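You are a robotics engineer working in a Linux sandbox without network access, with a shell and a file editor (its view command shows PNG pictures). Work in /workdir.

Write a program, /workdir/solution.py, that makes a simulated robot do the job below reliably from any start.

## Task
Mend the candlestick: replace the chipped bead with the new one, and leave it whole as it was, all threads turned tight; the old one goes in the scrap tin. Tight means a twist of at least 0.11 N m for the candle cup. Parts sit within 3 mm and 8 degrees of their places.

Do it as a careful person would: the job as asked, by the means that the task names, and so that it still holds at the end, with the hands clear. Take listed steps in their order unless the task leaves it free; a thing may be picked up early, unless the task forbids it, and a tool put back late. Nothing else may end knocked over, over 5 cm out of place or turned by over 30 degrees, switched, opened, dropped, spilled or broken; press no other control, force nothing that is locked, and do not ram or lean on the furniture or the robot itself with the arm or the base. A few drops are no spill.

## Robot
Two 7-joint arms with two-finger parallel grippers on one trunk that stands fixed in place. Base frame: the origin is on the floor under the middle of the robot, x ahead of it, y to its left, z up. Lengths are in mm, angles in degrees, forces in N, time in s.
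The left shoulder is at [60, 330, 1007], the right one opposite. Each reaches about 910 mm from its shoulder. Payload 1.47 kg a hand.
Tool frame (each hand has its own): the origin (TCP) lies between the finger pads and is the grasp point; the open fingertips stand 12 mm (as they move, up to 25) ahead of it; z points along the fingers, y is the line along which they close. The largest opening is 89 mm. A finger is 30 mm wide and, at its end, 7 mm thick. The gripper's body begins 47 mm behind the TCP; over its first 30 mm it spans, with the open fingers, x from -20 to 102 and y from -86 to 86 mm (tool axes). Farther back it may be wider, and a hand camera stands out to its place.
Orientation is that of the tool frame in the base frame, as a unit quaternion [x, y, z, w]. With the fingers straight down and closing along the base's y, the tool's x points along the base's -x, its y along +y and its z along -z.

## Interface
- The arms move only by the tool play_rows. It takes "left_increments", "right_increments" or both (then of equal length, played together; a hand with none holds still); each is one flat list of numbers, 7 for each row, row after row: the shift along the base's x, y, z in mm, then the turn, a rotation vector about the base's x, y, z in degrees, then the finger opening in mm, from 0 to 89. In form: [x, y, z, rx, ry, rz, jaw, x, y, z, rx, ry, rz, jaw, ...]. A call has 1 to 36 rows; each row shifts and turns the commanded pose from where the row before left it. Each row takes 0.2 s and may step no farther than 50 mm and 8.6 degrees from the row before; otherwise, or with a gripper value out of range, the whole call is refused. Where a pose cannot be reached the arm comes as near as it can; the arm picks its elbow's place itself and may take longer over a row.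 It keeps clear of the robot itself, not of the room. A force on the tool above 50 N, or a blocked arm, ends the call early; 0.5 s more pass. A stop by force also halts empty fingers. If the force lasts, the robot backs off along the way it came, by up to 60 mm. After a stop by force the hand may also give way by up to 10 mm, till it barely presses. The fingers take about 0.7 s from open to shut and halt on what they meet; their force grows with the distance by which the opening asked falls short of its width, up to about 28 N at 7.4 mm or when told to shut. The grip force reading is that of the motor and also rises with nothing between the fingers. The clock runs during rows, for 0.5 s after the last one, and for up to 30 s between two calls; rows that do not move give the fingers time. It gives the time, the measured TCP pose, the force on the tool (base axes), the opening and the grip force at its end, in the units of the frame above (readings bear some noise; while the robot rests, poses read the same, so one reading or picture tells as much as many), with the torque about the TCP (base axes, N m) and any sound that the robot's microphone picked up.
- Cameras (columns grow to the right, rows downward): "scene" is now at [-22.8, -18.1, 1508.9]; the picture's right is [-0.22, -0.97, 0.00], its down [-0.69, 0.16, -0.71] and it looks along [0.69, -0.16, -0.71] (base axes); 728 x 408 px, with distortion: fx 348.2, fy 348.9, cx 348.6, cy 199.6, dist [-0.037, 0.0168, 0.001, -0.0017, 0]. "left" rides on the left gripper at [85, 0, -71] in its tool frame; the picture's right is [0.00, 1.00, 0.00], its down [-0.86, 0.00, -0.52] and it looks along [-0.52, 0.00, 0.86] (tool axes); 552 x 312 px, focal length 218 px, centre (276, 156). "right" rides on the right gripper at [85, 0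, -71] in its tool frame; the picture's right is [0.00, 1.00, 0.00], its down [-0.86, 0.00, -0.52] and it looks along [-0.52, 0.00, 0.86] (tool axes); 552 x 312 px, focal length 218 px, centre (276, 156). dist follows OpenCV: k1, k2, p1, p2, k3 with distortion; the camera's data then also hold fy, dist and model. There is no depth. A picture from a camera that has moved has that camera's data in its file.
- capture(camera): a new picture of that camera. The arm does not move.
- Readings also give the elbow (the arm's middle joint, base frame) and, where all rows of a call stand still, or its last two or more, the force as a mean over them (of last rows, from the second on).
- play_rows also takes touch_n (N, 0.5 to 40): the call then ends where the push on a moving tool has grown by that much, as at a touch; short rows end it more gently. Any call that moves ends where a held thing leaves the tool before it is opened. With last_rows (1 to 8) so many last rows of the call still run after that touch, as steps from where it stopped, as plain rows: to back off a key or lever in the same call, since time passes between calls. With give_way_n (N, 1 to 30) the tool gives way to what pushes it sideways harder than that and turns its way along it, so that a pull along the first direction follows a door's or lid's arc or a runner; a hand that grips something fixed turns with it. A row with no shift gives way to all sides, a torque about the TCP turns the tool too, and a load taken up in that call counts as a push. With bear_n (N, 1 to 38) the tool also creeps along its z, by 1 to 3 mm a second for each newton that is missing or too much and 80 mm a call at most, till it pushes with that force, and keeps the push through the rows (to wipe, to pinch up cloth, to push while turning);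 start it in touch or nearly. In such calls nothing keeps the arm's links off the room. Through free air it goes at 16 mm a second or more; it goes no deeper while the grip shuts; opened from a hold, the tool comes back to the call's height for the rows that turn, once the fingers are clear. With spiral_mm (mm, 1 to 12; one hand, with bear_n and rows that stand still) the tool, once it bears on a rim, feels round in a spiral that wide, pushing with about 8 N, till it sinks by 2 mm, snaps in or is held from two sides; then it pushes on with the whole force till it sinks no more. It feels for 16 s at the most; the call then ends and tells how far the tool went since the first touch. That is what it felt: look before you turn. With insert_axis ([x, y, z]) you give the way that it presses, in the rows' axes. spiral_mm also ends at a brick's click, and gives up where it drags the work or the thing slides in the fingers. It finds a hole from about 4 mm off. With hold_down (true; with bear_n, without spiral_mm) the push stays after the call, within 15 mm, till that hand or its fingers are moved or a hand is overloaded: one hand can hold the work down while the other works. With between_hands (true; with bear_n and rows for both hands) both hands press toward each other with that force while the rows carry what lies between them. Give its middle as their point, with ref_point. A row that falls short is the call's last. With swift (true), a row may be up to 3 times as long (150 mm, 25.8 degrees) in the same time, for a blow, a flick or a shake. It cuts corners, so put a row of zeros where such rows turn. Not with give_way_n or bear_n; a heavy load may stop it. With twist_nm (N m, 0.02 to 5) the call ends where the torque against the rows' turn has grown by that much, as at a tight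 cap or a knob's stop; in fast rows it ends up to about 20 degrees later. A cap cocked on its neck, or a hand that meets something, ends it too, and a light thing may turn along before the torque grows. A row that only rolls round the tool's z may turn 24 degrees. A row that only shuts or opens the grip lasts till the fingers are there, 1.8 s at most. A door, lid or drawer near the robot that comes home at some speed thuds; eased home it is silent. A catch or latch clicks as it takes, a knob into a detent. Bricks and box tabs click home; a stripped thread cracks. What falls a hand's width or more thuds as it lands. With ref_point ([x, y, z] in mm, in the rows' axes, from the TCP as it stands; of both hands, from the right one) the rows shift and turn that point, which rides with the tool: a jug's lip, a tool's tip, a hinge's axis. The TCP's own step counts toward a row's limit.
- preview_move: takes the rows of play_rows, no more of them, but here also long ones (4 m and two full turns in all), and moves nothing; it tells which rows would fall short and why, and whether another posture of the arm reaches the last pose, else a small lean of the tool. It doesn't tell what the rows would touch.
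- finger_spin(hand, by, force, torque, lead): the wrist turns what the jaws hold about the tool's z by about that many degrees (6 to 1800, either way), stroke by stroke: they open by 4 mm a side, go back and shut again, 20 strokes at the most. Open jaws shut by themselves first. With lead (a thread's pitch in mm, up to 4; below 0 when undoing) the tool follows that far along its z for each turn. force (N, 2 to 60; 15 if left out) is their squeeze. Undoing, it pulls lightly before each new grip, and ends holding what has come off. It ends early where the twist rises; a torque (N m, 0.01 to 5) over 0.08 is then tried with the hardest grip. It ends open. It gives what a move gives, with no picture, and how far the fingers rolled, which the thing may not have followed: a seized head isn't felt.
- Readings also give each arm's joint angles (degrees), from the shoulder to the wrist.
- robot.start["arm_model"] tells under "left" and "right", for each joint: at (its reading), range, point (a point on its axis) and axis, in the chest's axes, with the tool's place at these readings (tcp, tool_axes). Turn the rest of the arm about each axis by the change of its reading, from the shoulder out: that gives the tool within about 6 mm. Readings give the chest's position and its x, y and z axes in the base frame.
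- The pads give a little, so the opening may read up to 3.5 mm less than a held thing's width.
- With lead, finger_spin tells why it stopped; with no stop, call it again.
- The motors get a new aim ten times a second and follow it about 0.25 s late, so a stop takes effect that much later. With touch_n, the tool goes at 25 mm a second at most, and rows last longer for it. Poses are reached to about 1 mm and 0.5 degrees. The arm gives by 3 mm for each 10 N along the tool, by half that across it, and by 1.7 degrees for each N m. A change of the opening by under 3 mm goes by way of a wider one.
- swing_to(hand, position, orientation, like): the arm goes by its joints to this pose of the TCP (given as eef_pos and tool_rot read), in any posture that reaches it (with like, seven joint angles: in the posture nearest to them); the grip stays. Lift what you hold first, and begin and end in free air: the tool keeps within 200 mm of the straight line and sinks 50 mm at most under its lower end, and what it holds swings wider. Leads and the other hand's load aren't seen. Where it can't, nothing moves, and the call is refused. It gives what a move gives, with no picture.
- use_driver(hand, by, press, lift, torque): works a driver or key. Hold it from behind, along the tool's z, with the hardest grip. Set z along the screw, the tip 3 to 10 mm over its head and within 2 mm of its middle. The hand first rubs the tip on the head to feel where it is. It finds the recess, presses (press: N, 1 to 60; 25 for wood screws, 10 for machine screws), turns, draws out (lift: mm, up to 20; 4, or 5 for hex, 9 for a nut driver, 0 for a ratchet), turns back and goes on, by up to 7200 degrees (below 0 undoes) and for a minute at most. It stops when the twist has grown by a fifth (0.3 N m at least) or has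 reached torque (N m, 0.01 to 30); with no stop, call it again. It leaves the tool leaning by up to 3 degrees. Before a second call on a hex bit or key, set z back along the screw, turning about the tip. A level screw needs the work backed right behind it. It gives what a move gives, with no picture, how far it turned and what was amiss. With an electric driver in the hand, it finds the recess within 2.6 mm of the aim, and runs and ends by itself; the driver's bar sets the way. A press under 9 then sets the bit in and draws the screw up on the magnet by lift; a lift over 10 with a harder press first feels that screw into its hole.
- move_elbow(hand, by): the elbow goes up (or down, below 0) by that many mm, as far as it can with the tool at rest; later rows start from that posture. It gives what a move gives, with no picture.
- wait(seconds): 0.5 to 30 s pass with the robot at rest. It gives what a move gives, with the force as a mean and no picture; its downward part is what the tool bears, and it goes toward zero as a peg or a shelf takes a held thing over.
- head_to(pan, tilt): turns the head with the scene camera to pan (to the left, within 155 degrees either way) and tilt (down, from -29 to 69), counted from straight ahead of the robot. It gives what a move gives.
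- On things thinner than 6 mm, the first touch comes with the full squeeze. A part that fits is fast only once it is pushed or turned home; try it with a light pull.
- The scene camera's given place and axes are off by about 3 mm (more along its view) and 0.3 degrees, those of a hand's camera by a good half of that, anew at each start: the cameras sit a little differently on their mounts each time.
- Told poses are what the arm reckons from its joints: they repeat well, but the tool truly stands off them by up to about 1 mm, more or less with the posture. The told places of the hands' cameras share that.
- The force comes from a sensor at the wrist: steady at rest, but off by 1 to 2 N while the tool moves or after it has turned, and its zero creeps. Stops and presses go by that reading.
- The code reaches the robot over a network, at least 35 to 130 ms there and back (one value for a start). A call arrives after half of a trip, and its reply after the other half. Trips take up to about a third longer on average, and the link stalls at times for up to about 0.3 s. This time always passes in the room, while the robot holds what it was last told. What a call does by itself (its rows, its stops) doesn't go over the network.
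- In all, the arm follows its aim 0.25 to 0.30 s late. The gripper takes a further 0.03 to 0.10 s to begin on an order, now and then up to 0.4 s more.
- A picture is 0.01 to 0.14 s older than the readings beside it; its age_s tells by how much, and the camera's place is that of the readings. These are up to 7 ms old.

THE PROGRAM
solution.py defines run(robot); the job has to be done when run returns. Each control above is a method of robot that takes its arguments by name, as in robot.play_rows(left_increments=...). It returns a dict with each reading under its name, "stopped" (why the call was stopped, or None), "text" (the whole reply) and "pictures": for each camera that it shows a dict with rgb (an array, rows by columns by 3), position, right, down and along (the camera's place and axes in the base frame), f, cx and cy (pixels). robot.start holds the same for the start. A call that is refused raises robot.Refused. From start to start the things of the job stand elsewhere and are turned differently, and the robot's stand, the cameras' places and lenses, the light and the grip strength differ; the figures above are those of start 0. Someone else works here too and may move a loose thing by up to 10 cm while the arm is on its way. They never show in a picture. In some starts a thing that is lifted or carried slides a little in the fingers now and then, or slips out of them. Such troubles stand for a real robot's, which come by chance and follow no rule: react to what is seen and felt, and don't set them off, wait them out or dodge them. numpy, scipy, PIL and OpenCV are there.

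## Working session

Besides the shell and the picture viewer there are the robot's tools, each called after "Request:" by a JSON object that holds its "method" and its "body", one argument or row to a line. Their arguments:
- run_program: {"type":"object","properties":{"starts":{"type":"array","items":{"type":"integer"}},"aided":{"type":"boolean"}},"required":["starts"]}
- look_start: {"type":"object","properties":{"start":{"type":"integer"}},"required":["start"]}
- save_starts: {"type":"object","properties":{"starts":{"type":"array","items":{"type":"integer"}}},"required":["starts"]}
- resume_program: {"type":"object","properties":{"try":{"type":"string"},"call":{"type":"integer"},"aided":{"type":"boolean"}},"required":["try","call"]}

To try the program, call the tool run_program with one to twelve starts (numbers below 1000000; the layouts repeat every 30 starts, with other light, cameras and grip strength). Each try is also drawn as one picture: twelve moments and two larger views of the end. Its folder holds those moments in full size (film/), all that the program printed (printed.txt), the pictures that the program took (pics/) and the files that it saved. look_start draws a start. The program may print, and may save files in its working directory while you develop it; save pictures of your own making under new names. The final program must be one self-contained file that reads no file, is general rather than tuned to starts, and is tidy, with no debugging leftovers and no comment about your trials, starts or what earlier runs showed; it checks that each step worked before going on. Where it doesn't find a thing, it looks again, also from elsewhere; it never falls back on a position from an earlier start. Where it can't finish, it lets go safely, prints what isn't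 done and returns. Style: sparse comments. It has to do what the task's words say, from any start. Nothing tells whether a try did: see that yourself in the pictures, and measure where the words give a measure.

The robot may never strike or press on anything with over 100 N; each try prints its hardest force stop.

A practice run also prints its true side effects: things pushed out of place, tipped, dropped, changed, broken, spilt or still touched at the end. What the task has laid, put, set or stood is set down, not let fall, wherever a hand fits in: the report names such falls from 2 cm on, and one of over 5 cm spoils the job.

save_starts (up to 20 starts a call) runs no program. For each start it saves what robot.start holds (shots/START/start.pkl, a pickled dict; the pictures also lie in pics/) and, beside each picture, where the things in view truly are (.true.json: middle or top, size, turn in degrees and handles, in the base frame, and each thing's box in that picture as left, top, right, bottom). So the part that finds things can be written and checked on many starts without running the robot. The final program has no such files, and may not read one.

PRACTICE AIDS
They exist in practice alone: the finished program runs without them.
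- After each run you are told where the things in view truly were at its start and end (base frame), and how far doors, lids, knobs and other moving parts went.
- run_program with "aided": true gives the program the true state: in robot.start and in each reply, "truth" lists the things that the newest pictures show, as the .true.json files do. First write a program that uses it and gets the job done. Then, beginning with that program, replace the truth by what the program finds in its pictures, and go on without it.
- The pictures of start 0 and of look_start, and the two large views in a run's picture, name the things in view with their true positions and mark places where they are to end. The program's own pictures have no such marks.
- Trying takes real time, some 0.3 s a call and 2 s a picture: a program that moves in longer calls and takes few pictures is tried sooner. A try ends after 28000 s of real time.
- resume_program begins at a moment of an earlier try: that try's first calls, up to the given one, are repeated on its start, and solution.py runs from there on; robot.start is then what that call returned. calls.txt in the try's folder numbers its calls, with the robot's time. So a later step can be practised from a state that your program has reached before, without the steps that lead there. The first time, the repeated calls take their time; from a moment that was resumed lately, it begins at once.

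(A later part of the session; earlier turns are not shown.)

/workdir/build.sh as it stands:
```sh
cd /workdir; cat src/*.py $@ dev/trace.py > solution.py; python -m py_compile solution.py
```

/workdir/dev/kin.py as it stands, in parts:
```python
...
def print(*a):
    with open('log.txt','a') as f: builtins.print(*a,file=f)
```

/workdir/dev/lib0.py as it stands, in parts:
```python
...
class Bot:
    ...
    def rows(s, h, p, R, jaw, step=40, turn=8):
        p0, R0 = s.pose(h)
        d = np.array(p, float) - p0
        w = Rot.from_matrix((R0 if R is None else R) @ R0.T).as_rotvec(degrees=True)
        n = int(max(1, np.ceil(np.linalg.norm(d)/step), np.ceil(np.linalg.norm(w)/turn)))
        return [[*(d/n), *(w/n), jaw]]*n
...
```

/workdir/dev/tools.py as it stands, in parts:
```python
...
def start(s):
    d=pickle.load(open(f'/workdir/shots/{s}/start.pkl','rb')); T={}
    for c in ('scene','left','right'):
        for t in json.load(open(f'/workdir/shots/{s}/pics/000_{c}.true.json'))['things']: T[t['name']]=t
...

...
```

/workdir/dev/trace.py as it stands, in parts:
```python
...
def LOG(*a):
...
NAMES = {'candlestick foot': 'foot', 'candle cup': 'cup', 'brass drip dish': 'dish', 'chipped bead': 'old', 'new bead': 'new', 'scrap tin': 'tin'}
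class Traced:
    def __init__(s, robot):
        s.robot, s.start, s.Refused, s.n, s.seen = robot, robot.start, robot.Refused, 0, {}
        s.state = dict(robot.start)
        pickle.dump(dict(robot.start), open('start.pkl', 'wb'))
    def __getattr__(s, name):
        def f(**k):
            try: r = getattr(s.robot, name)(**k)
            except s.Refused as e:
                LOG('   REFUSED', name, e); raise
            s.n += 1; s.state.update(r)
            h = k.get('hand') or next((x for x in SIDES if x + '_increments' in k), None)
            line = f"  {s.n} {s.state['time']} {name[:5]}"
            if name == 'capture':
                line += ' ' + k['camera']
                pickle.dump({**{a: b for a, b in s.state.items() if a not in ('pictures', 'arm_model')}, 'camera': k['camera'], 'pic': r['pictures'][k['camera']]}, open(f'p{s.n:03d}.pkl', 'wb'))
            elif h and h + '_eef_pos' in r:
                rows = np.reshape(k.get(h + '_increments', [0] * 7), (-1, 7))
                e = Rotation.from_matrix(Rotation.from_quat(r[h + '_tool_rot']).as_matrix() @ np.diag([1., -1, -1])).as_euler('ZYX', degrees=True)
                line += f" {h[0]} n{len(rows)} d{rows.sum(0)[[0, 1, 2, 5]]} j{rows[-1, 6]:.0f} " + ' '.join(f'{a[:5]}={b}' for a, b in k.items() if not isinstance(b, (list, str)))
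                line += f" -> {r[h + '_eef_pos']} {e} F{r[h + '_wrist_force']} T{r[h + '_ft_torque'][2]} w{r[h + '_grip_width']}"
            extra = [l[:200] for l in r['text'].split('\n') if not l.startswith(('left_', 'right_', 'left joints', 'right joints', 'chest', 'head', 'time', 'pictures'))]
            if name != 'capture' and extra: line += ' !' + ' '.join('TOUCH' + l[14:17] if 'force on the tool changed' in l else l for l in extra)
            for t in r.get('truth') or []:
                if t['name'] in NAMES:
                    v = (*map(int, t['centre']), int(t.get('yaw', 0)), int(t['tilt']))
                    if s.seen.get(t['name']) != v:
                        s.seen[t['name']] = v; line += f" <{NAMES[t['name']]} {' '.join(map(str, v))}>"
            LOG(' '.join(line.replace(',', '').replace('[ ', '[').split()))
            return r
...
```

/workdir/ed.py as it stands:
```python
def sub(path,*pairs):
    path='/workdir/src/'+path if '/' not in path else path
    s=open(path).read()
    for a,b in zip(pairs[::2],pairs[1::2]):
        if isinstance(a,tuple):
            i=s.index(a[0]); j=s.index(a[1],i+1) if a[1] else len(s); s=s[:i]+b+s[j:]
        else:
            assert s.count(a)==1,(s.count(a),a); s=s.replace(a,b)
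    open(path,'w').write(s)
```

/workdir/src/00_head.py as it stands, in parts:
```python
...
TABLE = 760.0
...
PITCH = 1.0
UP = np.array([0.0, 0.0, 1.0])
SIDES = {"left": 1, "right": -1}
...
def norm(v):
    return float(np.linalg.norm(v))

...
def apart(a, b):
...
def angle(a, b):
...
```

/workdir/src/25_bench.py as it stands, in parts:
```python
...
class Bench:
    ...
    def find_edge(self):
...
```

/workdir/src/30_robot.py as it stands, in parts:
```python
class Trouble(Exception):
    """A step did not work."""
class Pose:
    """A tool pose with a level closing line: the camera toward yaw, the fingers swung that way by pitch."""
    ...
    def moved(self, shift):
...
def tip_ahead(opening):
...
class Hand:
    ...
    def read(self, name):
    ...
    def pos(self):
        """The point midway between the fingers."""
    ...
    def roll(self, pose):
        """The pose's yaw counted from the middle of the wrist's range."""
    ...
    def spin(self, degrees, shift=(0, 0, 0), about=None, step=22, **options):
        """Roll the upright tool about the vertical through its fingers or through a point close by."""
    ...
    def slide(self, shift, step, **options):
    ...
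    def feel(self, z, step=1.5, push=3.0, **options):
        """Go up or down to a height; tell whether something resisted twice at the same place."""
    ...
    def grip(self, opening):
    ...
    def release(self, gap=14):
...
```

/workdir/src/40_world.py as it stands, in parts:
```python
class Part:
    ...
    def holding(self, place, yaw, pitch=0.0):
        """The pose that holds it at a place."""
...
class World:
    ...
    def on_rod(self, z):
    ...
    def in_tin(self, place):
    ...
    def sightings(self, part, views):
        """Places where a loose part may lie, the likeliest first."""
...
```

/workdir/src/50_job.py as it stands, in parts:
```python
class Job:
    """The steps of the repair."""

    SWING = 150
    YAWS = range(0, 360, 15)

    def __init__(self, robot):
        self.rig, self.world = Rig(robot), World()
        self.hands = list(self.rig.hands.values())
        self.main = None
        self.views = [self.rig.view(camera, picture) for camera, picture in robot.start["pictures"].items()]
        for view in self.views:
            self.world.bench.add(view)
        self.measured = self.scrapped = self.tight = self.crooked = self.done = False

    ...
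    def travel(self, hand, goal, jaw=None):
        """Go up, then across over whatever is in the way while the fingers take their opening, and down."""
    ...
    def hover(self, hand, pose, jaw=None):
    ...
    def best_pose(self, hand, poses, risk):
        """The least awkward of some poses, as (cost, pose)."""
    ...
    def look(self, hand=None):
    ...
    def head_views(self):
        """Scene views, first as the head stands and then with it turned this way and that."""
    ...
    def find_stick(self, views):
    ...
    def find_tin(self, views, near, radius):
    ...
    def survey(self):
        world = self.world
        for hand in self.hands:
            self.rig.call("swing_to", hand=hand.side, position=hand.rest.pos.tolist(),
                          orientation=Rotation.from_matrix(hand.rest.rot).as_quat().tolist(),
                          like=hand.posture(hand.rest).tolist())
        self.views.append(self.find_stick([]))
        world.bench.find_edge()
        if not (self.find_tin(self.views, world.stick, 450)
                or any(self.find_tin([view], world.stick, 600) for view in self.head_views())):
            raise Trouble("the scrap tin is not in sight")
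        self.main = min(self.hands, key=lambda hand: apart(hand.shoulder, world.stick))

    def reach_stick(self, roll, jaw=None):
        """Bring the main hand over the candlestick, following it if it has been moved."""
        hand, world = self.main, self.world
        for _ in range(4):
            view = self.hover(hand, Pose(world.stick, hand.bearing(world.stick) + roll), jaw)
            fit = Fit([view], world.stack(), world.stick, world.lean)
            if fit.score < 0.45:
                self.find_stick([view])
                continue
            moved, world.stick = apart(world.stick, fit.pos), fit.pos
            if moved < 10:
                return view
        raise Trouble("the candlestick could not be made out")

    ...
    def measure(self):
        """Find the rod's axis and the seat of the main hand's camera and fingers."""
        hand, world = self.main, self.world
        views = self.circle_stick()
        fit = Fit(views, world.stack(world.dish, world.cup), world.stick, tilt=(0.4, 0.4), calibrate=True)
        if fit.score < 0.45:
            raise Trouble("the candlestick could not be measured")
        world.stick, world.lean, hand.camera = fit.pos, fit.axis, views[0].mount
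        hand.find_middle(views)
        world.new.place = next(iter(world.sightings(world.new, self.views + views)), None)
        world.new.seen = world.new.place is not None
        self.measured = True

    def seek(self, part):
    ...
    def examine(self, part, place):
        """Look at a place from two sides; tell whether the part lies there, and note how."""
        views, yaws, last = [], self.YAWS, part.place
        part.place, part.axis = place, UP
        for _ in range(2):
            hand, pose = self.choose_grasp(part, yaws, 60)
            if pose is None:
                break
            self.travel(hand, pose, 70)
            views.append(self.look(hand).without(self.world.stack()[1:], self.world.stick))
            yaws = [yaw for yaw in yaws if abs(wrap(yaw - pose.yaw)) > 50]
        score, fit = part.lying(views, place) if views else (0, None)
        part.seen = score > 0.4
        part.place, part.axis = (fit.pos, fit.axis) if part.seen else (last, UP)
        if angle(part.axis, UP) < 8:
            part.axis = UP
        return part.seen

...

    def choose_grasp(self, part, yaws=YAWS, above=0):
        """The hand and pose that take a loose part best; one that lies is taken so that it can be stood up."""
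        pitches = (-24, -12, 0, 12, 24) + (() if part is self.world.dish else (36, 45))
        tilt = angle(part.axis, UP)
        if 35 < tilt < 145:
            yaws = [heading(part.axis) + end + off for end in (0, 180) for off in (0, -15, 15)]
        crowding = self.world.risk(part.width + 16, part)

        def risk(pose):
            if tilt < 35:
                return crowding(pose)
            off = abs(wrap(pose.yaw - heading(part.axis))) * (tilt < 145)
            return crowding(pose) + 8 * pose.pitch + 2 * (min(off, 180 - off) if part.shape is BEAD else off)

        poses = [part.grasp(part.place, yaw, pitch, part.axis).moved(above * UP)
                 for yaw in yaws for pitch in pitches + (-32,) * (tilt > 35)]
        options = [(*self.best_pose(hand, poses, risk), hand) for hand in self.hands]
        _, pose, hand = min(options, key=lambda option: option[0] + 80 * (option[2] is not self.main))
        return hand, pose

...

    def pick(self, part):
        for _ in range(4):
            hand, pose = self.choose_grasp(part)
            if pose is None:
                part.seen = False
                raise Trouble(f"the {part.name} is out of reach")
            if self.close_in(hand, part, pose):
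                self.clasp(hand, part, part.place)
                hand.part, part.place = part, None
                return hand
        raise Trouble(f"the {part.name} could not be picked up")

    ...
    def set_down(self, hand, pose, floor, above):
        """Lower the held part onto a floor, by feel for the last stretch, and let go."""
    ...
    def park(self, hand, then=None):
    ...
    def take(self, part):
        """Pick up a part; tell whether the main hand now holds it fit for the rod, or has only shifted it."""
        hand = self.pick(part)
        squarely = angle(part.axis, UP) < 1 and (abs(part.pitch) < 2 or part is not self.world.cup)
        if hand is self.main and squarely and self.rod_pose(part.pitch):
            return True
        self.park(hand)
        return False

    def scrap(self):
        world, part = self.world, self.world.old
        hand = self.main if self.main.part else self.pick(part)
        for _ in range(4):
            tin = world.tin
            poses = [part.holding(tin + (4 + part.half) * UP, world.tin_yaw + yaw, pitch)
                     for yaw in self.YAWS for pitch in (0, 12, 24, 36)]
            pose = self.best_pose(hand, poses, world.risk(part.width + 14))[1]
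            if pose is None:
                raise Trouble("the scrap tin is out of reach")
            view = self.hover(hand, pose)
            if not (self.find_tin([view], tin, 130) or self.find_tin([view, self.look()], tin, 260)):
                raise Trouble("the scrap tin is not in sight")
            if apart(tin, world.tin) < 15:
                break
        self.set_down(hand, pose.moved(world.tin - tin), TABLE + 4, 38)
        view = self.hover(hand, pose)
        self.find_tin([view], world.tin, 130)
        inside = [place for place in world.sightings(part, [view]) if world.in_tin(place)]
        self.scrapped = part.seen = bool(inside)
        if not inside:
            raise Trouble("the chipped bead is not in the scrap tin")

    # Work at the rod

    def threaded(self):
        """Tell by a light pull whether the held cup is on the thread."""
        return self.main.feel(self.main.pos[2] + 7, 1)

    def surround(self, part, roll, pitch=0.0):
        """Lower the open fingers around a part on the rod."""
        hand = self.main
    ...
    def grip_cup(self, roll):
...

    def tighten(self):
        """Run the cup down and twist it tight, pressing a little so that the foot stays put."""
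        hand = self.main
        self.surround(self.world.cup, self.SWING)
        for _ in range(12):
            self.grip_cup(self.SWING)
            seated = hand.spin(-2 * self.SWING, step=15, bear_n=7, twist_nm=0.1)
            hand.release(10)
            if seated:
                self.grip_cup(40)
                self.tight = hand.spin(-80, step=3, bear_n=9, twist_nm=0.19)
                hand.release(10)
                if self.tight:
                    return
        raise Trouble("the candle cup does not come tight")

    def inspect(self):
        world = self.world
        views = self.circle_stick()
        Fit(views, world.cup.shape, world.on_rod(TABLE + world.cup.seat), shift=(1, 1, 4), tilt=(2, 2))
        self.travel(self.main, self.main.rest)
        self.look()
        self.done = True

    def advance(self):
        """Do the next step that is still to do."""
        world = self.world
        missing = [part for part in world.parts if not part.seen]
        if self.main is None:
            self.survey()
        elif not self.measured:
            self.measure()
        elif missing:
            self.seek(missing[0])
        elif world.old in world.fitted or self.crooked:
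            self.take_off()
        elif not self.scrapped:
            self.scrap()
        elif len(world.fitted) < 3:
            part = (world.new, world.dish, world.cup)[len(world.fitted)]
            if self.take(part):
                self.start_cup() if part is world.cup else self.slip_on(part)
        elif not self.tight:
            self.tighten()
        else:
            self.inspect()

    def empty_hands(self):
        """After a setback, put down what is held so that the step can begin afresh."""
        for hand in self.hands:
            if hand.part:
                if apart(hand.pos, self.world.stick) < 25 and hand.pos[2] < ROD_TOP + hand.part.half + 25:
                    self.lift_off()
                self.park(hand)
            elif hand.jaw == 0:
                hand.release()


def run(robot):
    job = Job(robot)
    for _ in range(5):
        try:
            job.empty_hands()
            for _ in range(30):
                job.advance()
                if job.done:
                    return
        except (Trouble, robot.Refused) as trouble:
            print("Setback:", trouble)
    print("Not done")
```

```bash
cd /workdir && sed 's/ play_//; s/(left hand): the torque grew by the amount asked; the commanded pose is now the measured one//' runs/017_start7/log.txt | grep -v "j36" | cut -c1-230
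```

```text
4 344.8 l n1 d[0. 0. 0. 0.] j0 -> [541.7 31.0 947.9] [118.2 -0.1 0.1] F[-0.2 -0.1 -0.1] T-0.01 w25.9
5 350.2 l n20 d[ 0. 0. -0.8 -300. ] j0 twist=0.08 -> [541.5 31.1 946.9] [178.2 -0.1 0. ] F[-1.5 -1.1 -3.3] T0.0 w25.9 <dish 541 31 907 -48 0> <cup 542 31 929 -136 0>
9 357.8 l n1 d[0. 0. 0. 0.] j0 -> [542.0 30.8 948.8] [118.4 -0.1 -0.2] F[-0.3 -0.2 0.2] T0.01 w25.9
10 359.7 l n20 d[ 0. 0. -0.8 -300. ] j0 twist=0.08 -> [541.9 30.9 948.6] [42.6 -0.2 -0.3] F[1.0 0.1 0.9] T-0.07 w25.9 !stopped in row 6  <new 542 32 885 -24 0> <cup 542 31 929 149 0>
-- 0.19
14 363.7 l n1 d[0. 0. 0. 0.] j0 -> [541.8 30.9 947.4] [8.1 -0.2 -0.2] F[1.5 0.9 1.3] T0.0 w26.5
15 364.8 l n2 d[0. 0. -3. 0.] j0 -> [541.8 30.9 947.4] [8.1 -0.2 -0.2] F[-0.4 1.8 5.8] T0.0 w26.5
16 368.8 l n27 d[ 0. 0. 0. -80.] j0 twist=0.19 -> [541.8 30.9 947.3] [-18.9 -0.3 -0.2] F[-0.1 0.5 0.5] T-0.12 w26.5 !stopped in row 10  <new 542 32 885 -24 0> <cup 542 31 929 122 0>
-- 0.19
20 372.8 l n1 d[0. 0. 0. 0.] j0 -> [542.5 31.1 948.6] [8. -0.3 -0.1] F[0.0 -0.2 0.2] T0.01 w26.7
21 373.8 l n2 d[0. 0. -3. 0.] j0 -> [542.5 31.1 948.6] [8. -0.3 -0.1] F[-1.5 1.0 4.8] T0.01 w26.7
22 375.0 l n27 d[ 0. 0. 0. -80.] j0 twist=0.19 -> [542.3 31.0 948.6] [4.9 -0.2 -0.1] F[-0.3 0.1 0.2] T-0.07 w26.7 !stopped in row 3  <cup 542 31 929 117 0>
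-- 0.19
26 378.9 l n1 d[0. 0. 0. 0.] j0 -> [541.2 30.8 947.9] [8.3 -0.3 -0.3] F[0.0 -0.1 0.0] T0.01 w26.5
27 380.0 l n2 d[0. 0. -3. 0.] j0 -> [541.2 30.8 947.9] [8.3 -0.3 -0.3] F[-1.8 1.3 4.8] T-0.01 w26.5
28 381.0 l n27 d[ 0. 0. 0. -80.] j0 twist=0.19 -> [541.2 30.8 947.9] [7.6 -0.3 -0.1] F[0.0 -0.3 0.3] T0.01 w26.5 !stopped in row 2  <cup 542 31 929 116 0>
-- 0.17
32 384.8 l n1 d[0. 0. 0. 0.] j0 -> [541.3 30.8 947.7] [8. -0.3 -0.1] F[0.0 0.0 -0.2] T0.0 w26.5
33 385.8 l n2 d[0. 0. -3. 0.] j0 -> [541.3 30.8 947.7] [8. -0.3 -0.1] F[-1.7 1.1 4.5] T0.01 w26.5
34 386.8 l n27 d[ 0. 0. 0. -80.] j0 twist=0.17 -> [541.3 30.8 947.7] [7. -0.3 -0.1] F[0.0 0.5 0.3] T-0.16 w26.5 !stopped in row 2  <cup 542 31 929 115 0>
-- 0.17
38 391.0 l n1 d[0. 0. 0. 0.] j0 -> [541.5 30.7 947.8] [8.1 -0.2 -0.1] F[0.0 -0.1 0.0] T-0.01 w25.9
39 392.1 l n2 d[0. 0. -3. 0.] j0 -> [541.5 30.7 947.8] [8.1 -0.2 -0.1] F[-1.4 0.9 3.1] T-0.04 w25.9
40 393.0 l n27 d[ 0. 0. 0. -80.] j0 twist=0.17 -> [541.5 30.7 947.8] [7.6 -0.4 -0.1] F[0.1 0.1 0.4] T0.01 w25.9 !stopped in row 2  <cup 542 31 929 114 0>
-- 0.3
44 396.8 l n1 d[0. 0. 0. 0.] j0 -> [542.4 31.0 947.9] [8. -0.4 -0.1] F[0.2 0.3 0.1] T0.02 w25.9
45 397.9 l n2 d[0. 0. -3. 0.] j0 -> [542.4 31.0 947.9] [8. -0.4 -0.1] F[-1.6 1.3 4.8] T0.02 w25.9
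46 400.1 l n27 d[ 0. 0. 0. -80.] j0 twist=0.3 -> [542.4 30.9 947.9] [-1.9 -0.5 -0.1] F[0.1 0.2 0.6] T-0.12 w25.9 !stopped in row 4  <cup 542 31 929 104 0>
-- 0.4
50 403.8 l n1 d[0. 0. 0. 0.] j0 -> [541.3 31.0 947.8] [8.1 -0.3 -0.1] F[-0.1 -0.3 0.2] T0.01 w26.7
51 404.9 l n2 d[0. 0. -3. 0.] j0 -> [541.3 30.9 947.8] [8.1 -0.3 -0.1] F[-2.1 1.0 4.9] T0.01 w26.7
52 409.4 l n27 d[ 0. 0. 0. -80.] j0 twist=0.4 -> [541.7 30.9 946.9] [-19.3 -0.4 -0.2] F[0.3 0.0 0.5] T-0.19 w25.9 !stopped in row 10  <cup 542 31 929 86 0>
-- 0.5
56 413.6 l n1 d[0. 0. 0. 0.] j0 -> [541.7 30.8 948.0] [8. -0.4 -0.1] F[-0.2 0.3 -0.1] T0.02 w26.5
57 414.6 l n2 d[0. 0. -3. 0.] j0 -> [541.7 30.8 948.0] [8.1 -0.4 -0.1] F[-1.9 1.4 4.6] T0.03 w26.5
58 422.6 l n27 d[ 0. 0. 0. -80.] j0 twist=0.5 -> [541.7 30.7 945.5] [-71.3 -0.4 0. ] F[-1.1 -2.1 2.6] T0.31 w25.9 <foot 542 31 839 -71 0> <new 541 32 885 -26 0> <dish 541 31 907 -50 0> <cup 542 31 929 64 0>
-- 0.7
62 427.0 l n1 d[0. 0. 0. 0.] j0 -> [542.2 31.3 949.3] [8.1 -0.4 -0.3] F[-0.4 0.9 0.5] T0.04 w26.7
63 428.1 l n2 d[0. 0. -3. 0.] j0 -> [542.2 31.3 949.3] [8.1 -0.4 -0.3] F[-1.5 1.7 4.8] T0.04 w26.7
64 434.9 l n27 d[ 0. 0. 0. -80.] j0 twist=0.7 -> [541.1 30.0 946.1] [-71.5 -0.5 -0.1] F[-2.9 -2.2 0.7] T0.16 w26.5 <foot 540 32 839 -74 0> <new 540 33 885 -29 0> <dish 540 32 907 -53 0> <cup 540 32 929 60 0>
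```

```bash
cd /workdir && cat > _e.py <<'EOF'
from ed import sub
sub('50_job.py',
('    def tighten(self', '    def advance'), '''    def tighten(self):
        """Run the cup down, then twist it slowly, pressing so that the foot stays put, until it turns no farther."""
        hand, seated = self.main, False
        if norm(hand.pos - self.world.on_rod(TABLE + self.world.cup.seat + 19)) > 6:
            self.surround(self.world.cup, self.SWING)
        for _ in range(24):
            self.grip_cup(40 if seated else self.SWING)
            if seated:
                hand.slide(-3 * UP, 1.5)
                seated = hand.spin(-80, step=3, twist_nm=self.TWIST)
                self.tight = seated and hand.roll(hand.pose) > 30
            else:
                seated = hand.spin(-2 * self.SWING, -PITCH * self.SWING / 180 * UP, step=15, twist_nm=0.08)
            hand.release(10)
            if self.tight:
                return
        raise Trouble("the candle cup does not come tight")

    def inspect(self):
        """Feel whether the cup's rim is down at its height, and see that the chipped bead is still in the tin."""
        hand, world = self.main, self.world
        rim = TABLE + world.cup.seat + world.cup.half + tip_ahead(20)
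        self.travel(hand, Pose(world.on_rod(rim + 14), hand.pose.yaw))
        hand.grip(20)
        touched = hand.feel(rim - 5)
        self.crooked = not touched or hand.pos[2] > rim + 2.8
        hand.slide(15 * UP, 8)
        if self.crooked:
            raise Trouble("the candle cup does not sit right")
        self.travel(hand, hand.rest)
        self.check_tin([self.look()])
        self.done = True

''',
'    SWING = 150\n', '    SWING = 150\n    TWIST = 0.22\n',
('    def scrap(self', '    # Work at the rod'), '''    def tin_pose(self, hand):
        world, part = self.world, self.world.old
        poses = [part.holding(world.tin + (4 + part.half) * UP, world.tin_yaw + yaw, pitch)
                 for yaw in self.YAWS for pitch in (0, 12, 24, 36)]
        return self.best_pose(hand, poses, world.risk(part.width + 14))[1]

    def check_tin(self, views):
        world, part = self.world, self.world.old
        self.find_tin(views, world.tin, 130)
        inside = [place for place in world.sightings(part, views) if world.in_tin(place)]
        self.scrapped = part.seen = bool(inside)
        if not inside:
            raise Trouble("the chipped bead is not in the scrap tin")
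        part.place = inside[0]

    def scrap(self):
        world, part = self.world, self.world.old
        if not self.main.part and world.in_tin(part.place):
            self.scrapped = True
            return
        able = [hand for hand in self.hands if self.tin_pose(hand)]
        hand = self.main if self.main.part else self.pick(part, (able + [self.main])[0])
        for _ in range(4):
            tin, pose = world.tin, self.tin_pose(hand)
            if pose is None:
                return self.park(hand, next(other for other in self.hands if other is not hand))
            view = self.hover(hand, pose)
            if not (self.find_tin([view], tin, 130) or self.find_tin([view, self.look()], tin, 260)):
                self.main = None
                raise Trouble("the scrap tin is not in sight")
            if apart(tin, world.tin) < 15:
                self.set_down(hand, pose.moved(world.tin - tin), TABLE + 4, 38)
                return self.check_tin([self.hover(hand, pose)])
        raise Trouble("the scrap tin could not be made out")

''',
'def choose_grasp(self, part, yaws=YAWS, above=0):', 'def choose_grasp(self, part, favoured, yaws=YAWS, above=0):',
'(option[2] is not self.main)', '(option[2] is not favoured)',
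'self.choose_grasp(part, yaws, 60)', 'self.choose_grasp(part, self.main, yaws, 60)',
'''    def pick(self, part):
        for _ in range(4):
            hand, pose = self.choose_grasp(part)''', '''    def pick(self, part, favoured):
        for _ in range(4):
            hand, pose = self.choose_grasp(part, favoured)''',
'hand = self.pick(part)\n', 'hand = self.pick(part, self.main)\n',
'''                self.main = None
                raise Trouble("the scrap tin is not in sight")''', '''                self.surveyed = False
                raise Trouble("the scrap tin is not in sight")''',
'''        self.measured = self.scrapped = self.tight = self.crooked = self.done = False''',
'''        self.surveyed = self.measured = self.scrapped = self.tight = self.crooked = self.upset = self.done = False''',
('''        self.views.append(self.find_stick([]))''', '''    def reach_stick'''), '''        self.views.append(self.find_stick([]))
        world.bench.find_edge()
        self.main = self.main or min(self.hands, key=lambda hand: apart(hand.shoulder, world.stick))
        if not (self.find_tin(self.views, world.stick, 450)
                or any(self.find_tin([view], world.stick, 600) for view in self.head_views())):
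            raise Trouble("the scrap tin is not in sight")
        self.surveyed = True

''',
'''        self.measured = True
''', '''        self.views, self.measured = [], True
''',
'''        if self.main is None:
            self.survey()''', '''        if self.upset:
            self.empty_hands()
        elif not self.surveyed:
            self.survey()''',
('''            elif hand.jaw == 0:''', None), '''            elif hand.jaw == 0:
                hand.release()
        self.upset = False

    def withdraw(self, hand):
        """Lower what is still held until it rests, let go, and get clear."""
        if hand.part:
            hand.feel(TABLE + 15, 4)
            hand.release()
        self.travel(hand, hand.rest)

    def left_undone(self):
        world = self.world
        steps = {"the chipped bead is not in the scrap tin": self.scrapped,
                 **{f"the {part.name} is not on the rod": part in world.fitted for part in world.parts[1:]},
                 "the candle cup is not screwed tight": self.tight and not self.crooked}
        return [text for text, done in steps.items() if not done] or ["the last check is missing"]


def run(robot):
    job, setbacks = Job(robot), 0
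    for _ in range(90):
        try:
            job.advance()
        except (Trouble, robot.Refused) as trouble:
            print(f"Setback: {trouble}.")
            job.upset, setbacks = True, setbacks + 1
        if job.done:
            return
        if setbacks > 14 + 2 * job.upset:
            break
    print(f"Not done: {'; '.join(job.left_undone())}.")
    for hand in job.hands:
        try:
            job.withdraw(hand)
        except (Trouble, robot.Refused) as trouble:
            print(f"The {hand.side} hand could not withdraw: {trouble}.")
''')
sub('/workdir/dev/trace.py',
'''            LOG(' '.join(line.replace''', '''            if h and h + '_eef_pos' in r:
                p, R = np.array(r[h + '_eef_pos']), Rotation.from_quat(r[h + '_tool_rot']).as_matrix()
                held = name == 'play_rows' and rows[-1, 6] == 0 and r[h + '_grip_width'] > 10
                near = sorted((norm(np.array(t['centre']) - p - 14 * R[:, 2]), i) for i, t in enumerate(r.get('truth') or []) if t['name'] in NAMES)
                if held and near and near[0][0] < 22:
                    t = r['truth'][near[0][1]]; v = np.append((np.array(t['centre']) - p) @ R, t['tilt'] - angle(R[:, 2], -UP))
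                    if s.held is None: s.held = v; line += f' HELD{v}'
                    elif np.abs(v - s.held).max() > 2.2: line += f' SLID {NAMES[t["name"]]} {s.held}->{v}'; s.held = v
                elif not held: s.held = None
            LOG(' '.join(line.replace''',
"s.state = dict(robot.start)\n", "s.state = dict(robot.start); s.held = None\n        for t in robot.start.get('truth') or []:\n            if t['name'] in NAMES: s.seen[t['name']] = (*map(int, t['centre']), int(t.get('yaw', 0)), int(t['tilt']))\n",
'''                        s.seen[t['name']] = v; line +=''', '''                        o = s.seen.get(t['name'])
                        if o and apart(o, v) > 8 and min(norm(np.array(v[:3]) - s.state[x + '_eef_pos']) for x in SIDES) > 40: line += f" JUMP{o}"
                        s.seen[t['name']] = v; line +=''')
EOF
python _e.py; sh build.sh
cat > sm.py <<'EOF'
"""sm.py RUNPREFIX : one-paragraph summary per try"""
import sys,glob,re
for d in sorted(glob.glob(f'/workdir/runs/{sys.argv[1]}*'),key=lambda s:int(s.split('start')[-1])):
    L=open(d+'/log.txt').read().split('\n'); out=[]; dabs=[]; tw=[]; rim=''; cur=''
    for l in L:
        if l.startswith('> '):
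            cur=l.split()[1] if l.split()[1] in('find_rod','inspect','tighten','pick','take_off') else cur
            if l.startswith('> find_rod'): dabs.append([l.split()[3][0],0])
        if 'd[0. 0. -10. 0.] j0 touch=4' in l and dabs: dabs[-1][1]+=1
        m=re.search(r'-80\. ?\] j0 twist.*?stopped in row (\d+)',l)
        if m: tw.append(m.group(1))
        elif re.search(r'-80\. ?\] j0 twist',l): tw.append('x')
        if cur=='inspect' and 'TOUCH' in l: rim=re.search(r'-> \[\S+ \S+ (\S+)\]',l).group(1)
        n=l.split()[0] if l else ''
        for m in re.finditer(r'SLID.*?->\[.*?\]|JUMP\(.*?\) <.*?>',l): out.append(f'#{n} '+m.group(0))
        if 'REFUSED' in l or 'Traceback' in l or 'out of reach' in l or 'sound' in l or 'thud' in l: out.append(f'#{n} '+l[-110:])
    print(d.split('/')[-1],'dabs',' '.join(f'{a}{b}' for a,b in dabs),'| twist rows',','.join(tw),'| rim',rim)
    for o in out[:int(sys.argv[2]) if len(sys.argv)>2 else 6]: print('     ',o)
EOF
python sm.py 016
```

```text
016_start0 dabs b0 d0 c0 | twist rows  | rim 
016_start7 dabs b0 d0 c0 | twist rows  | rim 
016_start21 dabs b0 d0 c0 | twist rows  | rim 
016_start29 dabs b0 d0 c0 | twist rows  | rim 
```

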